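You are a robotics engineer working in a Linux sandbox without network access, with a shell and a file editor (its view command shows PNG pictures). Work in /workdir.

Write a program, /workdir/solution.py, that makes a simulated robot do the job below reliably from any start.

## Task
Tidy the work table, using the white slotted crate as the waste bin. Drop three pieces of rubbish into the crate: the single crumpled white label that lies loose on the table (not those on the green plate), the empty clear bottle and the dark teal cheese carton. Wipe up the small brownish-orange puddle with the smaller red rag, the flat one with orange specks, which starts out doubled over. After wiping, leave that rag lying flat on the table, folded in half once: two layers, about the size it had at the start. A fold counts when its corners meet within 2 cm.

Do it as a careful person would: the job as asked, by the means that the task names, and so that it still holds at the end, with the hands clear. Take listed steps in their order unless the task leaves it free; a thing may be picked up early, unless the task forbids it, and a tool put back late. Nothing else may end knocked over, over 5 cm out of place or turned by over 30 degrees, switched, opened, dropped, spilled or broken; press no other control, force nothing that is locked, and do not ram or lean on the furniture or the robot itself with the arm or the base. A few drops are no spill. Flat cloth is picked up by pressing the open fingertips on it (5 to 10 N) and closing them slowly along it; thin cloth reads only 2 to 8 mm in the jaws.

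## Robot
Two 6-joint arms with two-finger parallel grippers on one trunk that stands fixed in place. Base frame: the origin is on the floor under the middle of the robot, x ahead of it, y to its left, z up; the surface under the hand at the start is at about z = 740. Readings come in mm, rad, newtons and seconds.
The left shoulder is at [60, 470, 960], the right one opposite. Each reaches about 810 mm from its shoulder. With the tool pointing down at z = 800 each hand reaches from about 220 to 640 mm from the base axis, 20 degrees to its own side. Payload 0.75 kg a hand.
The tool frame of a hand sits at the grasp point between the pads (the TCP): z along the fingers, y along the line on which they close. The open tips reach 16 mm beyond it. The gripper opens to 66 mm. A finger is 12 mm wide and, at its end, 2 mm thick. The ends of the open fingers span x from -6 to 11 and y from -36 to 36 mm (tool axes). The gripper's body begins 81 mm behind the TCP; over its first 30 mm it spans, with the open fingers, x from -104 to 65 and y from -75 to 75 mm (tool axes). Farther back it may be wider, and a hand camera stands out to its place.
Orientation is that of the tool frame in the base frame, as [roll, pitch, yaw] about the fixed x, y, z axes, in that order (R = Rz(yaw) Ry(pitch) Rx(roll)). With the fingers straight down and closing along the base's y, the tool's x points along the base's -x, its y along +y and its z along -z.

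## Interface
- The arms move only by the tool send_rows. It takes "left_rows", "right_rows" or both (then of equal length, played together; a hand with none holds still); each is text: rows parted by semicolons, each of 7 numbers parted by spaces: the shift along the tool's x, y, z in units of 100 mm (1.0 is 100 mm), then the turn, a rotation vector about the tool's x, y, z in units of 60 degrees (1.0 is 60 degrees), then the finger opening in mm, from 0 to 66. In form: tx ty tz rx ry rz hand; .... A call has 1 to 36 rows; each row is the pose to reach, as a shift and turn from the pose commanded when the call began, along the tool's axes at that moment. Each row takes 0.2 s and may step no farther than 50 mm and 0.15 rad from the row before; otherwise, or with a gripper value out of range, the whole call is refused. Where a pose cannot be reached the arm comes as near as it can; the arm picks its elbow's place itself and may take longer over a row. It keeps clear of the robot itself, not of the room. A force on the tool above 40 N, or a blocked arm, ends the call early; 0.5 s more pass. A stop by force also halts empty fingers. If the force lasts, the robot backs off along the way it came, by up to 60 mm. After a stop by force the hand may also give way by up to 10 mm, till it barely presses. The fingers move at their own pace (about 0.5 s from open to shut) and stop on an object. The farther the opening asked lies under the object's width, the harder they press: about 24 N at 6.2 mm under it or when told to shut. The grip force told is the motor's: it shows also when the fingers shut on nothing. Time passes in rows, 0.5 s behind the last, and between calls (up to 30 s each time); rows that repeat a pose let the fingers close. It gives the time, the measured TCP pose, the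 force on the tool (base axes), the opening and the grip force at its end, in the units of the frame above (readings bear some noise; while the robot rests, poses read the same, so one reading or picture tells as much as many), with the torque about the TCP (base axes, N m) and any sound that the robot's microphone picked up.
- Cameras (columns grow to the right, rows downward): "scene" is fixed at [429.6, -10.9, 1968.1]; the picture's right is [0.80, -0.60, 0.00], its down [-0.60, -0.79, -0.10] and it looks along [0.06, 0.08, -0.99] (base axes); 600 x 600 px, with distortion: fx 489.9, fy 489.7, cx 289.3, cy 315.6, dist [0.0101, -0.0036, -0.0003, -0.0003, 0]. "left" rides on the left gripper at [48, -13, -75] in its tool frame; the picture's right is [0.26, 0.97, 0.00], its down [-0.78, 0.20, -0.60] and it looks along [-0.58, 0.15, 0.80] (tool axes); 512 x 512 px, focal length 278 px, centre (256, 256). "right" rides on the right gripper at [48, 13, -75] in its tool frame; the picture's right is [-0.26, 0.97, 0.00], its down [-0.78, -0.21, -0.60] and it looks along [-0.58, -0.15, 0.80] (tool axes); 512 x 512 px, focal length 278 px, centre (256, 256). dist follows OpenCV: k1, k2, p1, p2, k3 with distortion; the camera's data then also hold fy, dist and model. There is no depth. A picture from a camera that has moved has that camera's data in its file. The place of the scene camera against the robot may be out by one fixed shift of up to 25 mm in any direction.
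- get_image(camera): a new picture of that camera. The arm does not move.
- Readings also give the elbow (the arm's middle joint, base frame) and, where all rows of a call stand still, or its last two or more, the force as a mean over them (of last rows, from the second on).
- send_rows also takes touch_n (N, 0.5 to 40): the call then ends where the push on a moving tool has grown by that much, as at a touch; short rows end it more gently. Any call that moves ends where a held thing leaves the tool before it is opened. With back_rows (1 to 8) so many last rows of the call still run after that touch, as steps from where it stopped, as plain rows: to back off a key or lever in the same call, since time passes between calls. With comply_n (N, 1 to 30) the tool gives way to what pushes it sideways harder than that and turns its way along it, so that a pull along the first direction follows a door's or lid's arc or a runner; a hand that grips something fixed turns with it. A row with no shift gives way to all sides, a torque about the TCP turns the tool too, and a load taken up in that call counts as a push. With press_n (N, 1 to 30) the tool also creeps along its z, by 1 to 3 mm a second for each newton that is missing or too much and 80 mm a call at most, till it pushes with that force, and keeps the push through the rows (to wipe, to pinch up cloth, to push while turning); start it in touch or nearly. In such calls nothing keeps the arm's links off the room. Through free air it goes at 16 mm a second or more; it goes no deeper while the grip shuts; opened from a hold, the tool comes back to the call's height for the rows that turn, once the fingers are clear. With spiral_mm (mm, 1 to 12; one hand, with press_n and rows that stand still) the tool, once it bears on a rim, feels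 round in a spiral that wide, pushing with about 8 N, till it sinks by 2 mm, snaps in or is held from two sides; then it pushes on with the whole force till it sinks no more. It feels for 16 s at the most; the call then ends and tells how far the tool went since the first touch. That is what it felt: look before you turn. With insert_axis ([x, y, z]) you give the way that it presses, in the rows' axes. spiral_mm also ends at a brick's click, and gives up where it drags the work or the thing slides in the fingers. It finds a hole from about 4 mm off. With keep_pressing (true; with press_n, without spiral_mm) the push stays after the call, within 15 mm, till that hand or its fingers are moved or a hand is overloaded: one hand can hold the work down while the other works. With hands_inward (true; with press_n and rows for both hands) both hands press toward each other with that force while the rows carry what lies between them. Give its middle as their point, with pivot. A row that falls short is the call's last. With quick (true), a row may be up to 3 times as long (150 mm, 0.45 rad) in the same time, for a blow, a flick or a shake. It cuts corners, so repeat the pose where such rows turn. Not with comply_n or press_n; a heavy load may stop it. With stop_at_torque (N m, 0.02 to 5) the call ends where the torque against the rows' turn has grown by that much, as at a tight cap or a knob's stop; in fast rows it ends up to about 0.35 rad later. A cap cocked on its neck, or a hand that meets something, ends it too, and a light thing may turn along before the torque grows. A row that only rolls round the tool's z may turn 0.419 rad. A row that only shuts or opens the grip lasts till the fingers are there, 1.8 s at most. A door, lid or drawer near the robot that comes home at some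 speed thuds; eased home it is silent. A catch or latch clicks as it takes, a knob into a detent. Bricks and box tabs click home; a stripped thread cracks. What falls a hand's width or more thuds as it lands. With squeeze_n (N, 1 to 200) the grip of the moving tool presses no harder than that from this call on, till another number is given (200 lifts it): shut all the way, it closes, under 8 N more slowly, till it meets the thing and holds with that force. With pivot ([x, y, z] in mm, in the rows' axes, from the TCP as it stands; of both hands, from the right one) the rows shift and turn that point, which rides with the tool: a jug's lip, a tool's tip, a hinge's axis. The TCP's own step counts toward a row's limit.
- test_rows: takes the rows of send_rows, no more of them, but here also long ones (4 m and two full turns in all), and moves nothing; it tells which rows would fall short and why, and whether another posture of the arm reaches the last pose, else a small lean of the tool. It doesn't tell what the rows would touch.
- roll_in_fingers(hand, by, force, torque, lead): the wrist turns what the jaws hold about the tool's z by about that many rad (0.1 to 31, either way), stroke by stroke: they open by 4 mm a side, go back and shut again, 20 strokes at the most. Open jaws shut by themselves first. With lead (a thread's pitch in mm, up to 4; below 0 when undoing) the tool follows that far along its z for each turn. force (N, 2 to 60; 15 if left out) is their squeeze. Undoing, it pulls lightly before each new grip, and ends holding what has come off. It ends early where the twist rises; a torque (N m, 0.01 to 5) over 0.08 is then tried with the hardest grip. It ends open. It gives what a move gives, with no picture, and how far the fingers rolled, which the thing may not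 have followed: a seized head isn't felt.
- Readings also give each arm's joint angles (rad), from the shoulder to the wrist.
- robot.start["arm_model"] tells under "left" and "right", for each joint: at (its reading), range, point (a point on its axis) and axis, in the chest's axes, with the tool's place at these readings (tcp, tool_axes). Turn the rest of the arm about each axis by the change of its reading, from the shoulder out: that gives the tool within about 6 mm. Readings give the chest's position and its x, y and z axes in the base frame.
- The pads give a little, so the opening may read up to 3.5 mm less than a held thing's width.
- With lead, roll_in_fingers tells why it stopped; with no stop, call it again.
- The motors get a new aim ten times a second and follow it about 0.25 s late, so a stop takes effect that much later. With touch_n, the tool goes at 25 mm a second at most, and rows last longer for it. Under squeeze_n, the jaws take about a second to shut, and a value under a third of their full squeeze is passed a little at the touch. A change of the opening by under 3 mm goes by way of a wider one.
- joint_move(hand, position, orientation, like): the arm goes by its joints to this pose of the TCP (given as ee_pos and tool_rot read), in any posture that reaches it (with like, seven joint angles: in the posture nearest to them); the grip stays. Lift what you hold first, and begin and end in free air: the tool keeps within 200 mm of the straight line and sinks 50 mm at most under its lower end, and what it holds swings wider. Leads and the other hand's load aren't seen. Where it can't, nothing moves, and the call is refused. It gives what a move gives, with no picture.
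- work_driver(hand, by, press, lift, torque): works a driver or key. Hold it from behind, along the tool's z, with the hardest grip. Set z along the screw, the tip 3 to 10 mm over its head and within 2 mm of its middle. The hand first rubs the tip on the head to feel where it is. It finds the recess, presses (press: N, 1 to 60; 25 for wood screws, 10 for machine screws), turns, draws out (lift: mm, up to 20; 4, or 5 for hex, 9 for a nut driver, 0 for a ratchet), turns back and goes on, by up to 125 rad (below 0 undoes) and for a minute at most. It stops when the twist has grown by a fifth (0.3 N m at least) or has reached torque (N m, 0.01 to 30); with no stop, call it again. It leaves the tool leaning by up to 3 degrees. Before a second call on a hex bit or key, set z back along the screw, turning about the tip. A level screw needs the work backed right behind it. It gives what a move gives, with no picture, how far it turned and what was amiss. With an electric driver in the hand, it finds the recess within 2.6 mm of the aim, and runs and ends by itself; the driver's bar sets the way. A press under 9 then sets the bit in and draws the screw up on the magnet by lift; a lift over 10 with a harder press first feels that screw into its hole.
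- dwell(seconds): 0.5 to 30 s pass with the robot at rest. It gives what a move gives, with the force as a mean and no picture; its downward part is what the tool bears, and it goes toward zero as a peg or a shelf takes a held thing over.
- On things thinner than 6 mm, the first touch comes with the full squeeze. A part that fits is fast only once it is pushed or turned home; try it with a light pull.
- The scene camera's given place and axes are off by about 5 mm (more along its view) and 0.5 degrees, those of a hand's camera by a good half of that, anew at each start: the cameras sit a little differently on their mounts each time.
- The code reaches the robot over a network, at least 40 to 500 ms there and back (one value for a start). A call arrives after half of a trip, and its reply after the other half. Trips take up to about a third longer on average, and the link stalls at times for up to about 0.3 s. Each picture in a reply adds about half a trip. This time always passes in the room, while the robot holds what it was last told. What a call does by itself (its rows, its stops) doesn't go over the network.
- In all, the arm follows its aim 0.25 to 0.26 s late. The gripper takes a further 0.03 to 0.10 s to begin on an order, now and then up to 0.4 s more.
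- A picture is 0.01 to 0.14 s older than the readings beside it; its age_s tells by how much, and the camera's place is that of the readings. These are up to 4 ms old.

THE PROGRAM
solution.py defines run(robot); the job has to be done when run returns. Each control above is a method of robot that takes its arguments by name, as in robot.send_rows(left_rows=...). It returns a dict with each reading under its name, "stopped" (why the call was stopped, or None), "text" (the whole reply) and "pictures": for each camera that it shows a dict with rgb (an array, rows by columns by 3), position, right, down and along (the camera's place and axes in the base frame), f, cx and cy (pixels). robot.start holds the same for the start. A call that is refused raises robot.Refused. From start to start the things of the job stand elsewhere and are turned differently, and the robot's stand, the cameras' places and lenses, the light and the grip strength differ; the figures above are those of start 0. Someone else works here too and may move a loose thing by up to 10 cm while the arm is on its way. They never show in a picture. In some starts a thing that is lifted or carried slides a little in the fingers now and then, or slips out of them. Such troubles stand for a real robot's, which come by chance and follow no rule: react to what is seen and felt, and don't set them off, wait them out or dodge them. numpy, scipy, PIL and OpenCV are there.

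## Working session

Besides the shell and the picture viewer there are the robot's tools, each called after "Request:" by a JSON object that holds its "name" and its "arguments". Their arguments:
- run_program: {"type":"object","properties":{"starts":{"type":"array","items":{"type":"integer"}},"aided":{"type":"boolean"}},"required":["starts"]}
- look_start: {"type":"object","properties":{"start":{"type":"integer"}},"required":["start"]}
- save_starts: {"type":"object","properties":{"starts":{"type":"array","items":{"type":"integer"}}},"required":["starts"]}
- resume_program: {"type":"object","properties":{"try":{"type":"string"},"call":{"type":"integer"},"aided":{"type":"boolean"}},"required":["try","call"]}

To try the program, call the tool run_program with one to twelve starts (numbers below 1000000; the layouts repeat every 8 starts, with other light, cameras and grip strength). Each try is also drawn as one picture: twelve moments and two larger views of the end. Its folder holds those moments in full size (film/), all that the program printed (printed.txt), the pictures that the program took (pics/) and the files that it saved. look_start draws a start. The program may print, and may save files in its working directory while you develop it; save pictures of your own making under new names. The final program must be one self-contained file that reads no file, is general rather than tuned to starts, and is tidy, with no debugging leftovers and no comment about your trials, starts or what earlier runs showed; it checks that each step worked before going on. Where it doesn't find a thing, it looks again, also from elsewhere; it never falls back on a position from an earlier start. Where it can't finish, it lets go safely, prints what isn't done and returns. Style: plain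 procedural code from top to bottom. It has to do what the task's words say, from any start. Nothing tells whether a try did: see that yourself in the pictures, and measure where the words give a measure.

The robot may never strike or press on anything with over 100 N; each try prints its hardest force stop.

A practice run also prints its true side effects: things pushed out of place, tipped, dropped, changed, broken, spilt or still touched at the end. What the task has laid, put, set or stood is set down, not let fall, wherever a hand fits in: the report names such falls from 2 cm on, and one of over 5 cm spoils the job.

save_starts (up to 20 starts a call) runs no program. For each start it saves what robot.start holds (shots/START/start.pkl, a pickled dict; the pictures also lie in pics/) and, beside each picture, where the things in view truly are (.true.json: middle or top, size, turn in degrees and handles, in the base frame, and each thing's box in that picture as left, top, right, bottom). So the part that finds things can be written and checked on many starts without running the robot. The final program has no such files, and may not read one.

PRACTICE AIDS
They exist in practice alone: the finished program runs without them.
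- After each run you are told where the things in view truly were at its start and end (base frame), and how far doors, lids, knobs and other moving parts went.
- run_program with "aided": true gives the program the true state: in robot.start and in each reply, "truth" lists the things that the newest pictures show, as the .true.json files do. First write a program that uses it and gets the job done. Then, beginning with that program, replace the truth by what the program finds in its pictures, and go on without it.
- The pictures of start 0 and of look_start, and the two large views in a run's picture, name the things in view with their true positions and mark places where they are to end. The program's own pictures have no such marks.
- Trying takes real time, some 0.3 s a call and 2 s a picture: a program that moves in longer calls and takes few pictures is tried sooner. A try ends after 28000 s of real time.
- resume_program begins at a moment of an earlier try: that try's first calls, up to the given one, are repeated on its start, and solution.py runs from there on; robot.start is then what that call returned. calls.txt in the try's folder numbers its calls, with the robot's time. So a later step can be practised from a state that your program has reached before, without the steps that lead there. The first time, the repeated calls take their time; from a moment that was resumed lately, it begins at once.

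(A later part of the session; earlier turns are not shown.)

Request:
{"name": "run_program", "arguments": {"starts": [132,140,148,156,134,129,127], "aided": true}}

```text
start 132: the program ran to its end; ended at 197 s after 111 calls; force stops 0; side effects: none; picture: runs/039_start132/film.png
truly, at the start (base frame, mm): crumpled label middle [360.0, 350.0, 742.0], its own corners [[342.0, 370.0, 740.0], [338.0, 334.0, 742.0], [378.0, 330.0, 742.0], [382.0, 366.0, 740.0]], 100% lying open; slotted crate middle [716.0, 372.0, 812.0], turned -90.0 degrees; empty bottle middle [411.0, 251.0, 817.0], turned 167.0 degrees; cheese carton middle [320.0, 250.0, 757.0], turned -90.0 degrees; small rag middle [380.0, 130.0, 742.0], its own corners [[278.0, 126.0, 740.0], [300.0, 130.0, 743.0], [465.0, 86.0, 744.0], [446.0, 58.0, 740.0]], 69% lying open; white work table top [588.0, 67.0, 740.0], turned -90.0 degrees; bottle cap middle [411.0, 251.0, 888.0], turned 167.0 degrees; large rag middle [320.0, -370.0, 751.0], its own corners [[279.0, -273.0, 740.0], [336.0, -466.0, 740.0], [389.0, -445.0, 740.0], [337.0, -270.0, 740.0]], 43% lying open; paper strip middle [551.0, -281.0, 740.0], its own corners [[562.0, -274.0, 741.0], [522.0, -284.0, 740.0], [524.0, -290.0, 740.0], [578.0, -281.0, 741.0]], 100% lying open; label sheet middle [701.0, -394.0, 741.0], its own corners [[560.0, -267.0, 740.0], [530.0, -475.0, 740.0], [840.0, -520.0, 746.0], [870.0, -313.0, 751.0]], 100% lying open; paper strip middle [706.0, -343.0, 741.0], its own corners [[593.0, -338.0, 741.0], [593.0, -341.0, 741.0], [815.0, -360.0, 744.0], [767.0, -340.0, 741.0]], 100% lying open
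truly, at the end (base frame, mm): crumpled label middle [360.0, 350.0, 742.0], its own corners [[342.0, 370.0, 740.0], [338.0, 334.0, 742.0], [378.0, 330.0, 742.0], [382.0, 366.0, 740.0]], 100% lying open; slotted crate middle [716.0, 372.0, 812.0], turned -90.0 degrees; empty bottle middle [411.0, 251.0, 817.0], turned 167.0 degrees; cheese carton middle [320.0, 250.0, 757.0], turned -90.0 degrees; small rag middle [328.0, -86.0, 744.0], its own corners [[232.0, -92.0, 742.0], [242.0, -86.0, 743.0], [404.0, -141.0, 744.0], [395.0, -148.0, 740.0]], 57% lying open; white work table top [588.0, 67.0, 740.0], turned -90.0 degrees; glue cap middle [461.0, -121.0, 753.0], turned -56.0 degrees; paper label middle [526.0, -25.0, 750.0], its own corners [[505.0, -42.0, 756.0], [510.0, -2.0, 756.0], [548.0, -7.0, 746.0], [543.0, -47.0, 745.0]], 100% lying open; paper label middle [537.0, -56.0, 748.0], its own corners [[516.0, -38.0, 753.0], [520.0, -78.0, 753.0], [559.0, -73.0, 746.0], [554.0, -34.0, 743.0]], 100% lying open; paper label middle [545.0, -68.0, 748.0], its own corners [[521.0, -54.0, 751.0], [531.0, -92.0, 753.0], [569.0, -83.0, 746.0], [559.0, -44.0, 745.0]], 100% lying open; paper label middle [540.0, -1.0, 751.0], its own corners [[516.0, 9.0, 761.0], [552.0, 24.0, 752.0], [566.0, -12.0, 746.0], [528.0, -27.0, 749.0]], 100% lying open; paper label middle [553.0, -82.0, 749.0], its own corners [[565.0, -57.0, 746.0], [528.0, -69.0, 752.0], [542.0, -106.0, 757.0], [578.0, -94.0, 746.0]], 100% lying open; paper label middle [556.0, -87.0, 748.0], its own corners [[583.0, -93.0, 744.0], [562.0, -60.0, 743.0], [529.0, -81.0, 751.0], [551.0, -115.0, 753.0]], 100% lying open; paper label middle [542.0, 9.0, 751.0], its own corners [[557.0, -15.0, 745.0], [565.0, 24.0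, 748.0], [528.0, 31.0, 762.0], [518.0, -7.0, 753.0]], 100% lying open; paper label middle [554.0, -43.0, 745.0], its own corners [[566.0, -69.0, 744.0], [529.0, -55.0, 750.0], [543.0, -17.0, 746.0], [580.0, -32.0, 743.0]], 100% lying open; paper label middle [570.0, -71.0, 745.0], its own corners [[575.0, -99.0, 747.0], [598.0, -66.0, 743.0], [565.0, -43.0, 744.0], [543.0, -76.0, 749.0]], 100% lying open
8.4 1.6 g 0.0 0| 8.5 1.6 g 0.0 0| 8.9 1.3 g 27.7 1|
TRUE [ 9. -7.  8. -8.] = [12. 12.] top 765 open 0.57 calls 112 cpu 10

start 140: the program ran to its end; ended at 332 s after 229 calls; force stops 0; side effects: none; picture: runs/039_start140/film.png
truly, at the start (base frame, mm): crumpled label middle [360.0, 350.0, 742.0], its own corners [[342.0, 370.0, 740.0], [338.0, 334.0, 742.0], [378.0, 330.0, 742.0], [382.0, 366.0, 740.0]], 100% lying open; slotted crate middle [716.0, 372.0, 812.0], turned -90.0 degrees; empty bottle middle [411.0, 251.0, 817.0], turned 167.0 degrees; cheese carton middle [320.0, 250.0, 757.0], turned -90.0 degrees; small rag middle [380.0, 130.0, 742.0], its own corners [[278.0, 126.0, 740.0], [300.0, 130.0, 743.0], [465.0, 86.0, 744.0], [446.0, 58.0, 740.0]], 69% lying open; white work table top [588.0, 67.0, 740.0], turned -90.0 degrees; large rag middle [320.0, -370.0, 751.0], its own corners [[279.0, -273.0, 740.0], [336.0, -466.0, 740.0], [389.0, -445.0, 740.0], [337.0, -270.0, 740.0]], 43% lying open; bottle cap middle [411.0, 251.0, 888.0], turned 167.0 degrees; paper strip middle [551.0, -281.0, 740.0], its own corners [[562.0, -274.0, 741.0], [522.0, -284.0, 740.0], [524.0, -290.0, 740.0], [578.0, -281.0, 741.0]], 100% lying open; label sheet middle [701.0, -394.0, 741.0], its own corners [[560.0, -267.0, 740.0],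 [530.0, -475.0, 740.0], [840.0, -520.0, 746.0], [870.0, -313.0, 751.0]], 100% lying open; paper strip middle [706.0, -343.0, 741.0], its own corners [[593.0, -338.0, 741.0], [593.0, -341.0, 741.0], [815.0, -360.0, 744.0], [767.0, -340.0, 741.0]], 100% lying open
truly, at the end (base frame, mm): crumpled label middle [360.0, 350.0, 742.0], its own corners [[342.0, 370.0, 740.0], [338.0, 334.0, 742.0], [378.0, 330.0, 742.0], [382.0, 366.0, 740.0]], 100% lying open; slotted crate middle [716.0, 372.0, 812.0], turned -90.0 degrees; empty bottle middle [411.0, 251.0, 817.0], turned 167.0 degrees; cheese carton middle [320.0, 250.0, 757.0], turned -90.0 degrees; small rag middle [324.0, -88.0, 743.0], its own corners [[227.0, -94.0, 740.0], [238.0, -94.0, 746.0], [397.0, -150.0, 744.0], [396.0, -146.0, 740.0]], 58% lying open; white work table top [588.0, 67.0, 740.0], turned -90.0 degrees; glue cap middle [461.0, -121.0, 753.0], turned -56.0 degrees; paper label middle [526.0, -25.0, 750.0], its own corners [[505.0, -42.0, 756.0], [510.0, -2.0, 756.0], [548.0, -7.0, 746.0], [543.0, -47.0, 745.0]], 100% lying open; paper label middle [537.0, -56.0, 748.0], its own corners [[516.0, -38.0, 753.0], [520.0, -78.0, 753.0], [559.0, -73.0, 746.0], [554.0, -34.0, 743.0]], 100% lying open; paper label middle [545.0, -68.0, 748.0], its own corners [[521.0, -54.0, 751.0], [531.0, -92.0, 753.0], [569.0, -83.0, 746.0], [559.0, -44.0, 745.0]], 100% lying open; paper label middle [540.0, -1.0, 751.0], its own corners [[516.0, 9.0, 761.0], [552.0, 24.0, 752.0], [566.0, -12.0, 746.0], [528.0, -27.0, 749.0]], 100% lying open; paper label middle [553.0, -82.0, 749.0], its own corners [[565.0, -57.0, 746.0], [528.0, -69.0, 752.0], [542.0, -106.0, 757.0], [578.0, -94.0, 746.0]], 100% lying open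; paper label middle [556.0, -87.0, 748.0], its own corners [[583.0, -93.0, 744.0], [562.0, -60.0, 743.0], [529.0, -81.0, 751.0], [551.0, -115.0, 753.0]], 100% lying open; paper label middle [542.0, 9.0, 751.0], its own corners [[557.0, -15.0, 745.0], [565.0, 24.0, 748.0], [528.0, 31.0, 762.0], [518.0, -7.0, 753.0]], 100% lying open; paper label middle [554.0, -43.0, 745.0], its own corners [[566.0, -69.0, 744.0], [529.0, -55.0, 750.0], [543.0, -17.0, 746.0], [580.0, -32.0, 743.0]], 100% lying open; bottle cap middle [411.0, 251.0, 888.0], turned 167.0 degrees
7.6 9.8 1.4 g 25.5 1| 7.5 9.5 1.4 g 0.0 0| 8.5 1.4 g 0.0 0| 5.9 5.9 6.0 12.4 None| 8.4 1.4 g 32.6 1|
TRUE [11. -1.  1.  4.] = [13.  6.] top 755 open 0.58 calls 230 cpu 14

start 148: the program ran to its end; ended at 92 s after 55 calls; force stops 0; side effects: none; picture: runs/039_start148/film.png
truly, at the start (base frame, mm): crumpled label middle [360.0, 350.0, 742.0], its own corners [[342.0, 370.0, 740.0], [338.0, 334.0, 742.0], [378.0, 330.0, 742.0], [382.0, 366.0, 740.0]], 100% lying open; slotted crate middle [716.0, 372.0, 812.0], turned -90.0 degrees; empty bottle middle [411.0, 251.0, 817.0], turned 167.0 degrees; cheese carton middle [320.0, 250.0, 757.0], turned -90.0 degrees; small rag middle [380.0, 130.0, 742.0], its own corners [[278.0, 126.0, 740.0], [300.0, 130.0, 743.0], [465.0, 86.0, 744.0], [446.0, 58.0, 740.0]], 69% lying open; white work table top [588.0, 67.0, 740.0], turned -90.0 degrees; large rag middle [320.0, -370.0, 751.0], its own corners [[279.0, -273.0, 740.0], [336.0, -466.0, 740.0], [389.0, -445.0, 740.0], [337.0, -270.0, 740.0]], 43% lying open; bottle cap middle [411.0, 251.0, 888.0], turned 167.0 degrees; paper strip middle [551.0, -281.0, 740.0], its own corners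 [[562.0, -274.0, 741.0], [522.0, -284.0, 740.0], [524.0, -290.0, 740.0], [578.0, -281.0, 741.0]], 100% lying open; label sheet middle [701.0, -394.0, 741.0], its own corners [[560.0, -267.0, 740.0], [530.0, -475.0, 740.0], [840.0, -520.0, 746.0], [870.0, -313.0, 751.0]], 100% lying open; paper strip middle [706.0, -343.0, 741.0], its own corners [[593.0, -338.0, 741.0], [593.0, -341.0, 741.0], [815.0, -360.0, 744.0], [767.0, -340.0, 741.0]], 100% lying open
truly, at the end (base frame, mm): crumpled label middle [360.0, 350.0, 742.0], its own corners [[342.0, 370.0, 740.0], [338.0, 334.0, 742.0], [378.0, 330.0, 742.0], [382.0, 366.0, 740.0]], 100% lying open; slotted crate middle [716.0, 372.0, 812.0], turned -90.0 degrees; empty bottle middle [411.0, 251.0, 817.0], turned 167.0 degrees; cheese carton middle [320.0, 250.0, 757.0], turned -90.0 degrees; small rag middle [322.0, -84.0, 743.0], its own corners [[225.0, -94.0, 742.0], [237.0, -88.0, 743.0], [395.0, -142.0, 744.0], [392.0, -145.0, 740.0]], 61% lying open; white work table top [588.0, 67.0, 740.0], turned -90.0 degrees; glue cap middle [461.0, -121.0, 753.0], turned -56.0 degrees; paper label middle [526.0, -25.0, 750.0], its own corners [[505.0, -42.0, 756.0], [510.0, -2.0, 756.0], [548.0, -7.0, 746.0], [543.0, -47.0, 745.0]], 100% lying open; paper label middle [537.0, -56.0, 748.0], its own corners [[516.0, -38.0, 753.0], [520.0, -78.0, 753.0], [559.0, -73.0, 746.0], [554.0, -34.0, 743.0]], 100% lying open; paper label middle [545.0, -68.0, 748.0], its own corners [[521.0, -54.0, 751.0], [531.0, -92.0, 753.0], [569.0, -83.0, 746.0], [559.0, -44.0, 745.0]], 100% lying open; paper label middle [540.0, -1.0, 751.0], its own corners [[516.0, 9.0, 761.0], [552.0, 24.0, 752.0], [566.0, -12.0, 746.0], [528.0, -27.0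, 749.0]], 100% lying open; paper label middle [542.0, 9.0, 751.0], its own corners [[557.0, -15.0, 745.0], [565.0, 24.0, 748.0], [528.0, 31.0, 762.0], [518.0, -7.0, 753.0]], 100% lying open; paper label middle [553.0, -82.0, 749.0], its own corners [[565.0, -57.0, 746.0], [528.0, -69.0, 752.0], [542.0, -106.0, 757.0], [578.0, -94.0, 746.0]], 100% lying open; paper label middle [556.0, -87.0, 748.0], its own corners [[583.0, -93.0, 744.0], [562.0, -60.0, 743.0], [529.0, -81.0, 751.0], [551.0, -115.0, 753.0]], 100% lying open; paper label middle [554.0, -43.0, 745.0], its own corners [[566.0, -69.0, 744.0], [529.0, -55.0, 750.0], [543.0, -17.0, 746.0], [580.0, -32.0, 743.0]], 100% lying open; paper label middle [570.0, -71.0, 745.0], its own corners [[575.0, -99.0, 747.0], [598.0, -66.0, 743.0], [565.0, -43.0, 744.0], [543.0, -76.0, 749.0]], 100% lying open
8.6 1.3 g 28.4 1|
TRUE [11. -7.  3. -3.] = [13.  6.] top 755 open 0.61 calls 56 cpu 5

start 156: the program ran to its end; ended at 180 s after 113 calls; force stops 0; side effects: none; picture: runs/039_start156/film.png
truly, at the start (base frame, mm): crumpled label middle [360.0, 350.0, 742.0], its own corners [[342.0, 370.0, 740.0], [338.0, 334.0, 742.0], [378.0, 330.0, 742.0], [382.0, 366.0, 740.0]], 100% lying open; slotted crate middle [716.0, 372.0, 812.0], turned -90.0 degrees; empty bottle middle [411.0, 251.0, 817.0], turned 167.0 degrees; cheese carton middle [320.0, 250.0, 757.0], turned -90.0 degrees; small rag middle [380.0, 130.0, 742.0], its own corners [[278.0, 126.0, 740.0], [300.0, 130.0, 743.0], [465.0, 86.0, 744.0], [446.0, 58.0, 740.0]], 69% lying open; white work table top [588.0, 67.0, 740.0], turned -90.0 degrees; large rag middle [320.0, -370.0, 751.0], its own corners [[279.0, -273.0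, 740.0], [336.0, -466.0, 740.0], [389.0, -445.0, 740.0], [337.0, -270.0, 740.0]], 43% lying open; bottle cap middle [411.0, 251.0, 888.0], turned 167.0 degrees; paper strip middle [551.0, -281.0, 740.0], its own corners [[562.0, -274.0, 741.0], [522.0, -284.0, 740.0], [524.0, -290.0, 740.0], [578.0, -281.0, 741.0]], 100% lying open; label sheet middle [701.0, -394.0, 741.0], its own corners [[560.0, -267.0, 740.0], [530.0, -475.0, 740.0], [840.0, -520.0, 746.0], [870.0, -313.0, 751.0]], 100% lying open; paper strip middle [706.0, -343.0, 741.0], its own corners [[593.0, -338.0, 741.0], [593.0, -341.0, 741.0], [815.0, -360.0, 744.0], [767.0, -340.0, 741.0]], 100% lying open
truly, at the end (base frame, mm): crumpled label middle [360.0, 350.0, 742.0], its own corners [[342.0, 370.0, 740.0], [338.0, 334.0, 742.0], [378.0, 330.0, 742.0], [382.0, 366.0, 740.0]], 100% lying open; slotted crate middle [716.0, 372.0, 812.0], turned -90.0 degrees; empty bottle middle [411.0, 251.0, 817.0], turned 167.0 degrees; cheese carton middle [320.0, 250.0, 757.0], turned -90.0 degrees; small rag middle [316.0, -89.0, 743.0], its own corners [[221.0, -106.0, 740.0], [231.0, -100.0, 742.0], [397.0, -141.0, 745.0], [393.0, -142.0, 741.0]], 59% lying open; white work table top [588.0, 67.0, 740.0], turned -90.0 degrees; glue cap middle [461.0, -121.0, 753.0], turned -56.0 degrees; paper label middle [526.0, -25.0, 750.0], its own corners [[505.0, -42.0, 756.0], [510.0, -2.0, 756.0], [548.0, -7.0, 746.0], [543.0, -47.0, 745.0]], 100% lying open; paper label middle [537.0, -56.0, 748.0], its own corners [[516.0, -38.0, 753.0], [520.0, -78.0, 753.0], [559.0, -73.0, 746.0], [554.0, -34.0, 743.0]], 100% lying open; paper label middle [545.0, -68.0, 748.0], its own corners [[521.0, -54.0, 751.0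], [531.0, -92.0, 753.0], [569.0, -83.0, 746.0], [559.0, -44.0, 745.0]], 100% lying open; paper label middle [540.0, -1.0, 751.0], its own corners [[516.0, 9.0, 761.0], [552.0, 24.0, 752.0], [566.0, -12.0, 746.0], [528.0, -27.0, 749.0]], 100% lying open; paper label middle [553.0, -82.0, 749.0], its own corners [[565.0, -57.0, 746.0], [528.0, -69.0, 752.0], [542.0, -106.0, 757.0], [578.0, -94.0, 746.0]], 100% lying open; paper label middle [542.0, 9.0, 751.0], its own corners [[557.0, -15.0, 745.0], [565.0, 24.0, 748.0], [528.0, 31.0, 762.0], [518.0, -7.0, 753.0]], 100% lying open; paper label middle [556.0, -87.0, 748.0], its own corners [[583.0, -93.0, 744.0], [562.0, -60.0, 743.0], [529.0, -81.0, 751.0], [551.0, -115.0, 753.0]], 100% lying open; paper label middle [554.0, -43.0, 745.0], its own corners [[566.0, -69.0, 744.0], [529.0, -55.0, 750.0], [543.0, -17.0, 746.0], [580.0, -32.0, 743.0]], 100% lying open; bottle cap middle [411.0, 251.0, 888.0], turned 167.0 degrees
9.7 1.2 g 32.7 1| 8.2 2.0 g 0.0 0| 8.8 1.2 g 33.0 1|
TRUE [10. -6.  4. -1.] = [12.  6.] top 757 open 0.59 calls 114 cpu 10

start 134: the program ran to its end; ended at 103 s after 65 calls; force stops 0; side effects: none; picture: runs/039_start134/film.png
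truly, at the start (base frame, mm): crumpled label middle [360.0, 250.0, 742.0], its own corners [[342.0, 270.0, 740.0], [338.0, 233.0, 742.0], [378.0, 230.0, 742.0], [382.0, 266.0, 740.0]], 100% lying open; slotted crate middle [762.0, 375.0, 812.0], turned 119.0 degrees; empty bottle middle [436.0, 212.0, 817.0], turned 24.0 degrees; cheese carton middle [320.0, 150.0, 757.0], turned -90.0 degrees; small rag middle [380.0, 30.0, 742.0], its own corners [[278.0, 26.0, 740.0], [300.0, 30.0, 743.0], [465.0, -14.0, 744.0], [446.0, -42.0, 740.0]], 69% lying open; white work table top [587.0, -34.0, 740.0], turned -90.0 degrees; bottle cap middle [436.0, 212.0, 888.0], turned 24.0 degrees; paper label middle [526.0, -125.0, 750.0], its own corners [[505.0, -142.0, 756.0], [510.0, -103.0, 756.0], [548.0, -107.0, 746.0], [543.0, -147.0, 745.0]], 100% lying open; paper label middle [542.0, -92.0, 751.0], its own corners [[557.0, -115.0, 745.0], [565.0, -76.0, 748.0], [528.0, -70.0, 762.0], [518.0, -107.0, 753.0]], 100% lying open; paper label middle [540.0, -102.0, 751.0], its own corners [[516.0, -91.0, 761.0], [552.0, -76.0, 752.0], [566.0, -113.0, 746.0], [528.0, -127.0, 749.0]], 100% lying open; glue cap middle [461.0, -221.0, 753.0], turned -57.0 degrees; paper label middle [537.0, -156.0, 748.0], its own corners [[516.0, -138.0, 753.0], [520.0, -178.0, 753.0], [559.0, -174.0, 746.0], [554.0, -134.0, 743.0]], 100% lying open; paper label middle [581.0, -65.0, 750.0], its own corners [[608.0, -57.0, 750.0], [573.0, -39.0, 759.0], [554.0, -73.0, 751.0], [589.0, -91.0, 743.0]], 100% lying open; paper label middle [554.0, -143.0, 745.0], its own corners [[566.0, -169.0, 744.0], [529.0, -155.0, 750.0], [543.0, -118.0, 746.0], [580.0, -132.0, 743.0]], 100% lying open; paper label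 middle [545.0, -169.0, 748.0], its own corners [[521.0, -154.0, 751.0], [531.0, -193.0, 753.0], [569.0, -183.0, 746.0], [559.0, -144.0, 745.0]], 100% lying open; bottle cap middle [690.0, -14.0, 888.0], turned -94.0 degrees
truly, at the end (base frame, mm): crumpled label middle [360.0, 250.0, 742.0], its own corners [[342.0, 270.0, 740.0], [338.0, 233.0, 742.0], [378.0, 230.0, 742.0], [382.0, 266.0, 740.0]], 100% lying open; slotted crate middle [762.0, 375.0, 812.0], turned 119.0 degrees; empty bottle middle [436.0, 212.0, 817.0], turned 24.0 degrees; cheese carton middle [320.0, 150.0, 757.0], turned -90.0 degrees; small rag middle [330.0, -181.0, 743.0], its own corners [[233.0, -173.0, 740.0], [245.0, -177.0, 742.0], [399.0, -248.0, 744.0], [394.0, -248.0, 740.0]], 59% lying open; white work table top [587.0, -34.0, 740.0], turned -90.0 degrees; glue cap middle [461.0, -221.0, 753.0], turned -57.0 degrees; paper label middle [526.0, -125.0, 750.0], its own corners [[505.0, -142.0, 756.0], [510.0, -103.0, 756.0], [548.0, -107.0, 746.0], [543.0, -147.0, 745.0]], 100% lying open; paper label middle [537.0, -156.0, 748.0], its own corners [[516.0, -138.0, 753.0], [520.0, -178.0, 753.0], [559.0, -174.0, 746.0], [554.0, -134.0, 743.0]], 100% lying open; paper label middle [545.0, -169.0, 748.0], its own corners [[521.0, -154.0, 751.0], [531.0, -193.0, 753.0], [569.0, -183.0, 746.0], [559.0, -144.0, 745.0]], 100% lying open; paper label middle [540.0, -102.0, 751.0], its own corners [[516.0, -91.0, 761.0], [552.0, -76.0, 752.0], [566.0, -113.0, 746.0], [528.0, -127.0, 749.0]], 100% lying open; paper label middle [553.0, -182.0, 749.0], its own corners [[565.0, -157.0, 746.0], [528.0, -169.0, 752.0], [542.0, -206.0, 757.0], [578.0, -195.0, 746.0]], 100% lying open; paper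 label middle [542.0, -92.0, 751.0], its own corners [[557.0, -115.0, 745.0], [565.0, -76.0, 748.0], [528.0, -70.0, 762.0], [518.0, -107.0, 753.0]], 100% lying open; paper label middle [556.0, -187.0, 748.0], its own corners [[583.0, -194.0, 744.0], [562.0, -160.0, 743.0], [529.0, -181.0, 751.0], [551.0, -215.0, 753.0]], 100% lying open; paper label middle [554.0, -143.0, 745.0], its own corners [[566.0, -169.0, 744.0], [529.0, -155.0, 750.0], [543.0, -118.0, 746.0], [580.0, -132.0, 743.0]], 100% lying open; paper label middle [570.0, -171.0, 745.0], its own corners [[575.0, -199.0, 747.0], [598.0, -166.0, 743.0], [565.0, -143.0, 744.0], [543.0, -176.0, 749.0]], 100% lying open
9.5 1.2 g 28.2 1|
TRUE [13.  1.  5. -1.] = [13.  6.] top 758 open 0.59 calls 66 cpu 5

start 129: the program ran to its end; ended at 108 s after 64 calls; force stops 0; side effects: none; picture: runs/039_start129/film.png
truly, at the start (base frame, mm): crumpled label middle [360.0, 250.0, 742.0], its own corners [[342.0, 270.0, 740.0], [338.0, 234.0, 742.0], [378.0, 230.0, 742.0], [382.0, 266.0, 740.0]], 100% lying open; slotted crate middle [785.0, 295.0, 812.0], turned -91.0 degrees; empty bottle middle [426.0, 203.0, 817.0], turned -29.0 degrees; cheese carton middle [320.0, 150.0, 757.0], turned -90.0 degrees; small rag middle [380.0, 30.0, 742.0], its own corners [[278.0, 26.0, 740.0], [300.0, 30.0, 743.0], [465.0, -14.0, 744.0], [446.0, -42.0, 740.0]], 69% lying open; white work table top [588.0, -33.0, 740.0], turned -90.0 degrees; bottle cap middle [426.0, 203.0, 888.0], turned -29.0 degrees; paper label middle [526.0, -125.0, 750.0], its own corners [[505.0, -142.0, 756.0], [510.0, -102.0, 756.0], [548.0, -107.0, 746.0], [543.0, -147.0, 745.0]], 100% lying open; glue cap middle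 [461.0, -221.0, 753.0], turned -56.0 degrees; paper label middle [542.0, -91.0, 751.0], its own corners [[557.0, -115.0, 745.0], [565.0, -76.0, 748.0], [528.0, -69.0, 762.0], [518.0, -107.0, 753.0]], 100% lying open; paper label middle [540.0, -101.0, 751.0], its own corners [[516.0, -91.0, 761.0], [552.0, -76.0, 752.0], [566.0, -112.0, 746.0], [528.0, -127.0, 749.0]], 100% lying open; paper label middle [537.0, -156.0, 748.0], its own corners [[516.0, -138.0, 753.0], [520.0, -178.0, 753.0], [559.0, -173.0, 746.0], [554.0, -134.0, 743.0]], 100% lying open; paper label middle [565.0, -113.0, 745.0], its own corners [[575.0, -139.0, 744.0], [591.0, -102.0, 744.0], [554.0, -87.0, 749.0], [539.0, -124.0, 748.0]], 100% lying open; paper label middle [581.0, -65.0, 750.0], its own corners [[608.0, -57.0, 750.0], [573.0, -39.0, 759.0], [554.0, -73.0, 751.0], [589.0, -91.0, 743.0]], 100% lying open; paper label middle [545.0, -168.0, 748.0], its own corners [[521.0, -154.0, 751.0], [531.0, -192.0, 753.0], [569.0, -183.0, 746.0], [559.0, -144.0, 745.0]], 100% lying open; paper label middle [554.0, -143.0, 745.0], its own corners [[566.0, -169.0, 744.0], [529.0, -155.0, 750.0], [543.0, -117.0, 746.0], [580.0, -132.0, 743.0]], 100% lying open
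truly, at the end (base frame, mm): crumpled label middle [360.0, 250.0, 742.0], its own corners [[342.0, 270.0, 740.0], [338.0, 234.0, 742.0], [378.0, 230.0, 742.0], [382.0, 266.0, 740.0]], 100% lying open; slotted crate middle [785.0, 295.0, 812.0], turned -91.0 degrees; empty bottle middle [426.0, 203.0, 817.0], turned -29.0 degrees; cheese carton middle [320.0, 150.0, 757.0], turned -90.0 degrees; small rag middle [333.0, -176.0, 743.0], its own corners [[236.0, -191.0, 740.0], [249.0, -186.0, 742.0], [415.0, -225.0, 744.0], [404.0, -233.0, 740.0]], 60% lying open; white work table top [588.0, -33.0, 740.0], turned -90.0 degrees; glue cap middle [461.0, -221.0, 753.0], turned -56.0 degrees; paper label middle [526.0, -125.0, 750.0], its own corners [[505.0, -142.0, 756.0], [510.0, -102.0, 756.0], [548.0, -107.0, 746.0], [543.0, -147.0, 745.0]], 100% lying open; paper label middle [537.0, -156.0, 748.0], its own corners [[516.0, -138.0, 753.0], [520.0, -178.0, 753.0], [559.0, -173.0, 746.0], [554.0, -134.0, 743.0]], 100% lying open; paper label middle [545.0, -168.0, 748.0], its own corners [[521.0, -154.0, 751.0], [531.0, -192.0, 753.0], [569.0, -183.0, 746.0], [559.0, -144.0, 745.0]], 100% lying open; paper label middle [540.0, -101.0, 751.0], its own corners [[516.0, -91.0, 761.0], [552.0, -76.0, 752.0], [566.0, -112.0, 746.0], [528.0, -127.0, 749.0]], 100% lying open; paper label middle [542.0, -91.0, 751.0], its own corners [[557.0, -115.0, 745.0], [565.0, -76.0, 748.0], [528.0, -69.0, 762.0], [518.0, -107.0, 753.0]], 100% lying open; paper label middle [553.0, -182.0, 749.0], its own corners [[565.0, -157.0, 746.0], [528.0, -169.0, 752.0], [542.0, -206.0, 757.0], [578.0, -194.0, 746.0]], 100% lying open; paper label middle [556.0, -187.0, 748.0], its own corners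 [[583.0, -193.0, 744.0], [562.0, -160.0, 743.0], [529.0, -181.0, 751.0], [551.0, -215.0, 753.0]], 100% lying open; paper label middle [554.0, -143.0, 745.0], its own corners [[566.0, -169.0, 744.0], [529.0, -155.0, 750.0], [543.0, -117.0, 746.0], [580.0, -132.0, 743.0]], 100% lying open; paper label middle [570.0, -171.0, 745.0], its own corners [[575.0, -199.0, 747.0], [598.0, -166.0, 743.0], [565.0, -143.0, 744.0], [543.0, -176.0, 749.0]], 100% lying open
8.3 1.3 g 17.8 1|
TRUE [13. -6. 11. -9.] = [14. 14.] top 756 open 0.6 calls 65 cpu 5

start 127: the program ran to its end; ended at 192 s after 117 calls; force stops 0; side effects: none; picture: runs/039_start127/film.png
truly, at the start (base frame, mm): crumpled label middle [360.0, 200.0, 742.0], its own corners [[342.0, 220.0, 740.0], [338.0, 184.0, 742.0], [378.0, 180.0, 742.0], [382.0, 216.0, 740.0]], 100% lying open; slotted crate middle [760.0, 337.0, 812.0], turned -150.0 degrees; empty bottle middle [445.0, 132.0, 817.0], turned 116.0 degrees; cheese carton middle [320.0, 100.0, 757.0], turned -90.0 degrees; small rag middle [380.0, -20.0, 742.0], its own corners [[278.0, -24.0, 740.0], [300.0, -20.0, 743.0], [465.0, -64.0, 744.0], [446.0, -92.0, 740.0]], 69% lying open; white work table top [588.0, -83.0, 740.0], turned -90.0 degrees; bottle cap middle [445.0, 132.0, 888.0], turned 116.0 degrees; paper label middle [542.0, -141.0, 751.0], its own corners [[557.0, -165.0, 745.0], [565.0, -126.0, 748.0], [528.0, -119.0, 762.0], [518.0, -157.0, 753.0]], 100% lying open; paper label middle [526.0, -175.0, 750.0], its own corners [[505.0, -192.0, 756.0], [510.0, -152.0, 756.0], [548.0, -157.0, 746.0], [543.0, -197.0, 745.0]], 100% lying open; paper label middle [540.0, -151.0, 751.0], its own corners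 [[516.0, -141.0, 761.0], [552.0, -126.0, 752.0], [566.0, -162.0, 746.0], [528.0, -177.0, 749.0]], 100% lying open; glue cap middle [461.0, -271.0, 753.0], turned -56.0 degrees; paper label middle [537.0, -206.0, 748.0], its own corners [[516.0, -188.0, 753.0], [520.0, -228.0, 753.0], [559.0, -223.0, 746.0], [554.0, -184.0, 743.0]], 100% lying open; paper label middle [581.0, -115.0, 750.0], its own corners [[608.0, -107.0, 750.0], [573.0, -89.0, 759.0], [554.0, -123.0, 751.0], [589.0, -141.0, 743.0]], 100% lying open; bottle cap middle [690.0, -64.0, 888.0], turned -94.0 degrees; paper label middle [585.0, -125.0, 749.0], its own corners [[605.0, -106.0, 751.0], [604.0, -145.0, 744.0], [564.0, -144.0, 746.0], [566.0, -105.0, 754.0]], 100% lying open; paper label middle [554.0, -193.0, 745.0], its own corners [[566.0, -219.0, 744.0], [529.0, -205.0, 750.0], [543.0, -167.0, 746.0], [580.0, -182.0, 743.0]], 100% lying open
truly, at the end (base frame, mm): crumpled label middle [360.0, 200.0, 742.0], its own corners [[342.0, 220.0, 740.0], [338.0, 184.0, 742.0], [378.0, 180.0, 742.0], [382.0, 216.0, 740.0]], 100% lying open; slotted crate middle [760.0, 337.0, 812.0], turned -150.0 degrees; empty bottle middle [445.0, 132.0, 817.0], turned 116.0 degrees; cheese carton middle [320.0, 100.0, 757.0], turned -90.0 degrees; small rag middle [333.0, -232.0, 743.0], its own corners [[237.0, -248.0, 740.0], [251.0, -245.0, 742.0], [417.0, -282.0, 744.0], [405.0, -288.0, 740.0]], 60% lying open; white work table top [588.0, -83.0, 740.0], turned -90.0 degrees; glue cap middle [461.0, -271.0, 753.0], turned -56.0 degrees; paper label middle [526.0, -175.0, 750.0], its own corners [[505.0, -192.0, 756.0], [510.0, -152.0, 756.0], [548.0, -157.0, 746.0], [543.0, -197.0, 745.0]], 100%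 lying open; paper label middle [537.0, -206.0, 748.0], its own corners [[516.0, -188.0, 753.0], [520.0, -228.0, 753.0], [559.0, -223.0, 746.0], [554.0, -184.0, 743.0]], 100% lying open; paper label middle [545.0, -218.0, 748.0], its own corners [[521.0, -204.0, 751.0], [531.0, -242.0, 753.0], [569.0, -233.0, 746.0], [559.0, -194.0, 745.0]], 100% lying open; paper label middle [540.0, -151.0, 751.0], its own corners [[516.0, -141.0, 761.0], [552.0, -126.0, 752.0], [566.0, -162.0, 746.0], [528.0, -177.0, 749.0]], 100% lying open; paper label middle [553.0, -232.0, 749.0], its own corners [[565.0, -207.0, 746.0], [528.0, -219.0, 752.0], [542.0, -256.0, 757.0], [578.0, -244.0, 746.0]], 100% lying open; paper label middle [542.0, -141.0, 751.0], its own corners [[557.0, -165.0, 745.0], [565.0, -126.0, 748.0], [528.0, -119.0, 762.0], [518.0, -157.0, 753.0]], 100% lying open; paper label middle [556.0, -237.0, 748.0], its own corners [[583.0, -243.0, 744.0], [562.0, -210.0, 743.0], [529.0, -231.0, 751.0], [551.0, -265.0, 753.0]], 100% lying open; paper label middle [554.0, -193.0, 745.0], its own corners [[566.0, -219.0, 744.0], [529.0, -205.0, 750.0], [543.0, -167.0, 746.0], [580.0, -182.0, 743.0]], 100% lying open; paper label middle [565.0, -163.0, 745.0], its own corners [[575.0, -189.0, 744.0], [591.0, -152.0, 744.0], [554.0, -137.0, 749.0], [539.0, -174.0, 748.0]], 100% lying open
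8.6 1.3 g 24.8 1| 8.2 1.5 g 0.1 0| 6.9 8.3 0.8 g 24.9 1|
TRUE [14. -4. 12. -6.] = [14. 14.] top 754 open 0.6 calls 118 cpu 10
```

```bash
cd /workdir && wc -l p_*.py && cat mk.sh
```

```text
  442 p_job.py
  242 p_motion.py
  291 p_rag.py
  157 p_things.py
  279 p_vision.py
 1411 total
# ./mk.sh [extra files] -> solution.py
cd /workdir; cat p_motion.py p_vision.py p_things.py p_job.py p_rag.py "$@" > solution.py; python -m pyflakes solution.py 2>/dev/null; python -c "import ast;ast.parse(open('solution.py').read())"
```

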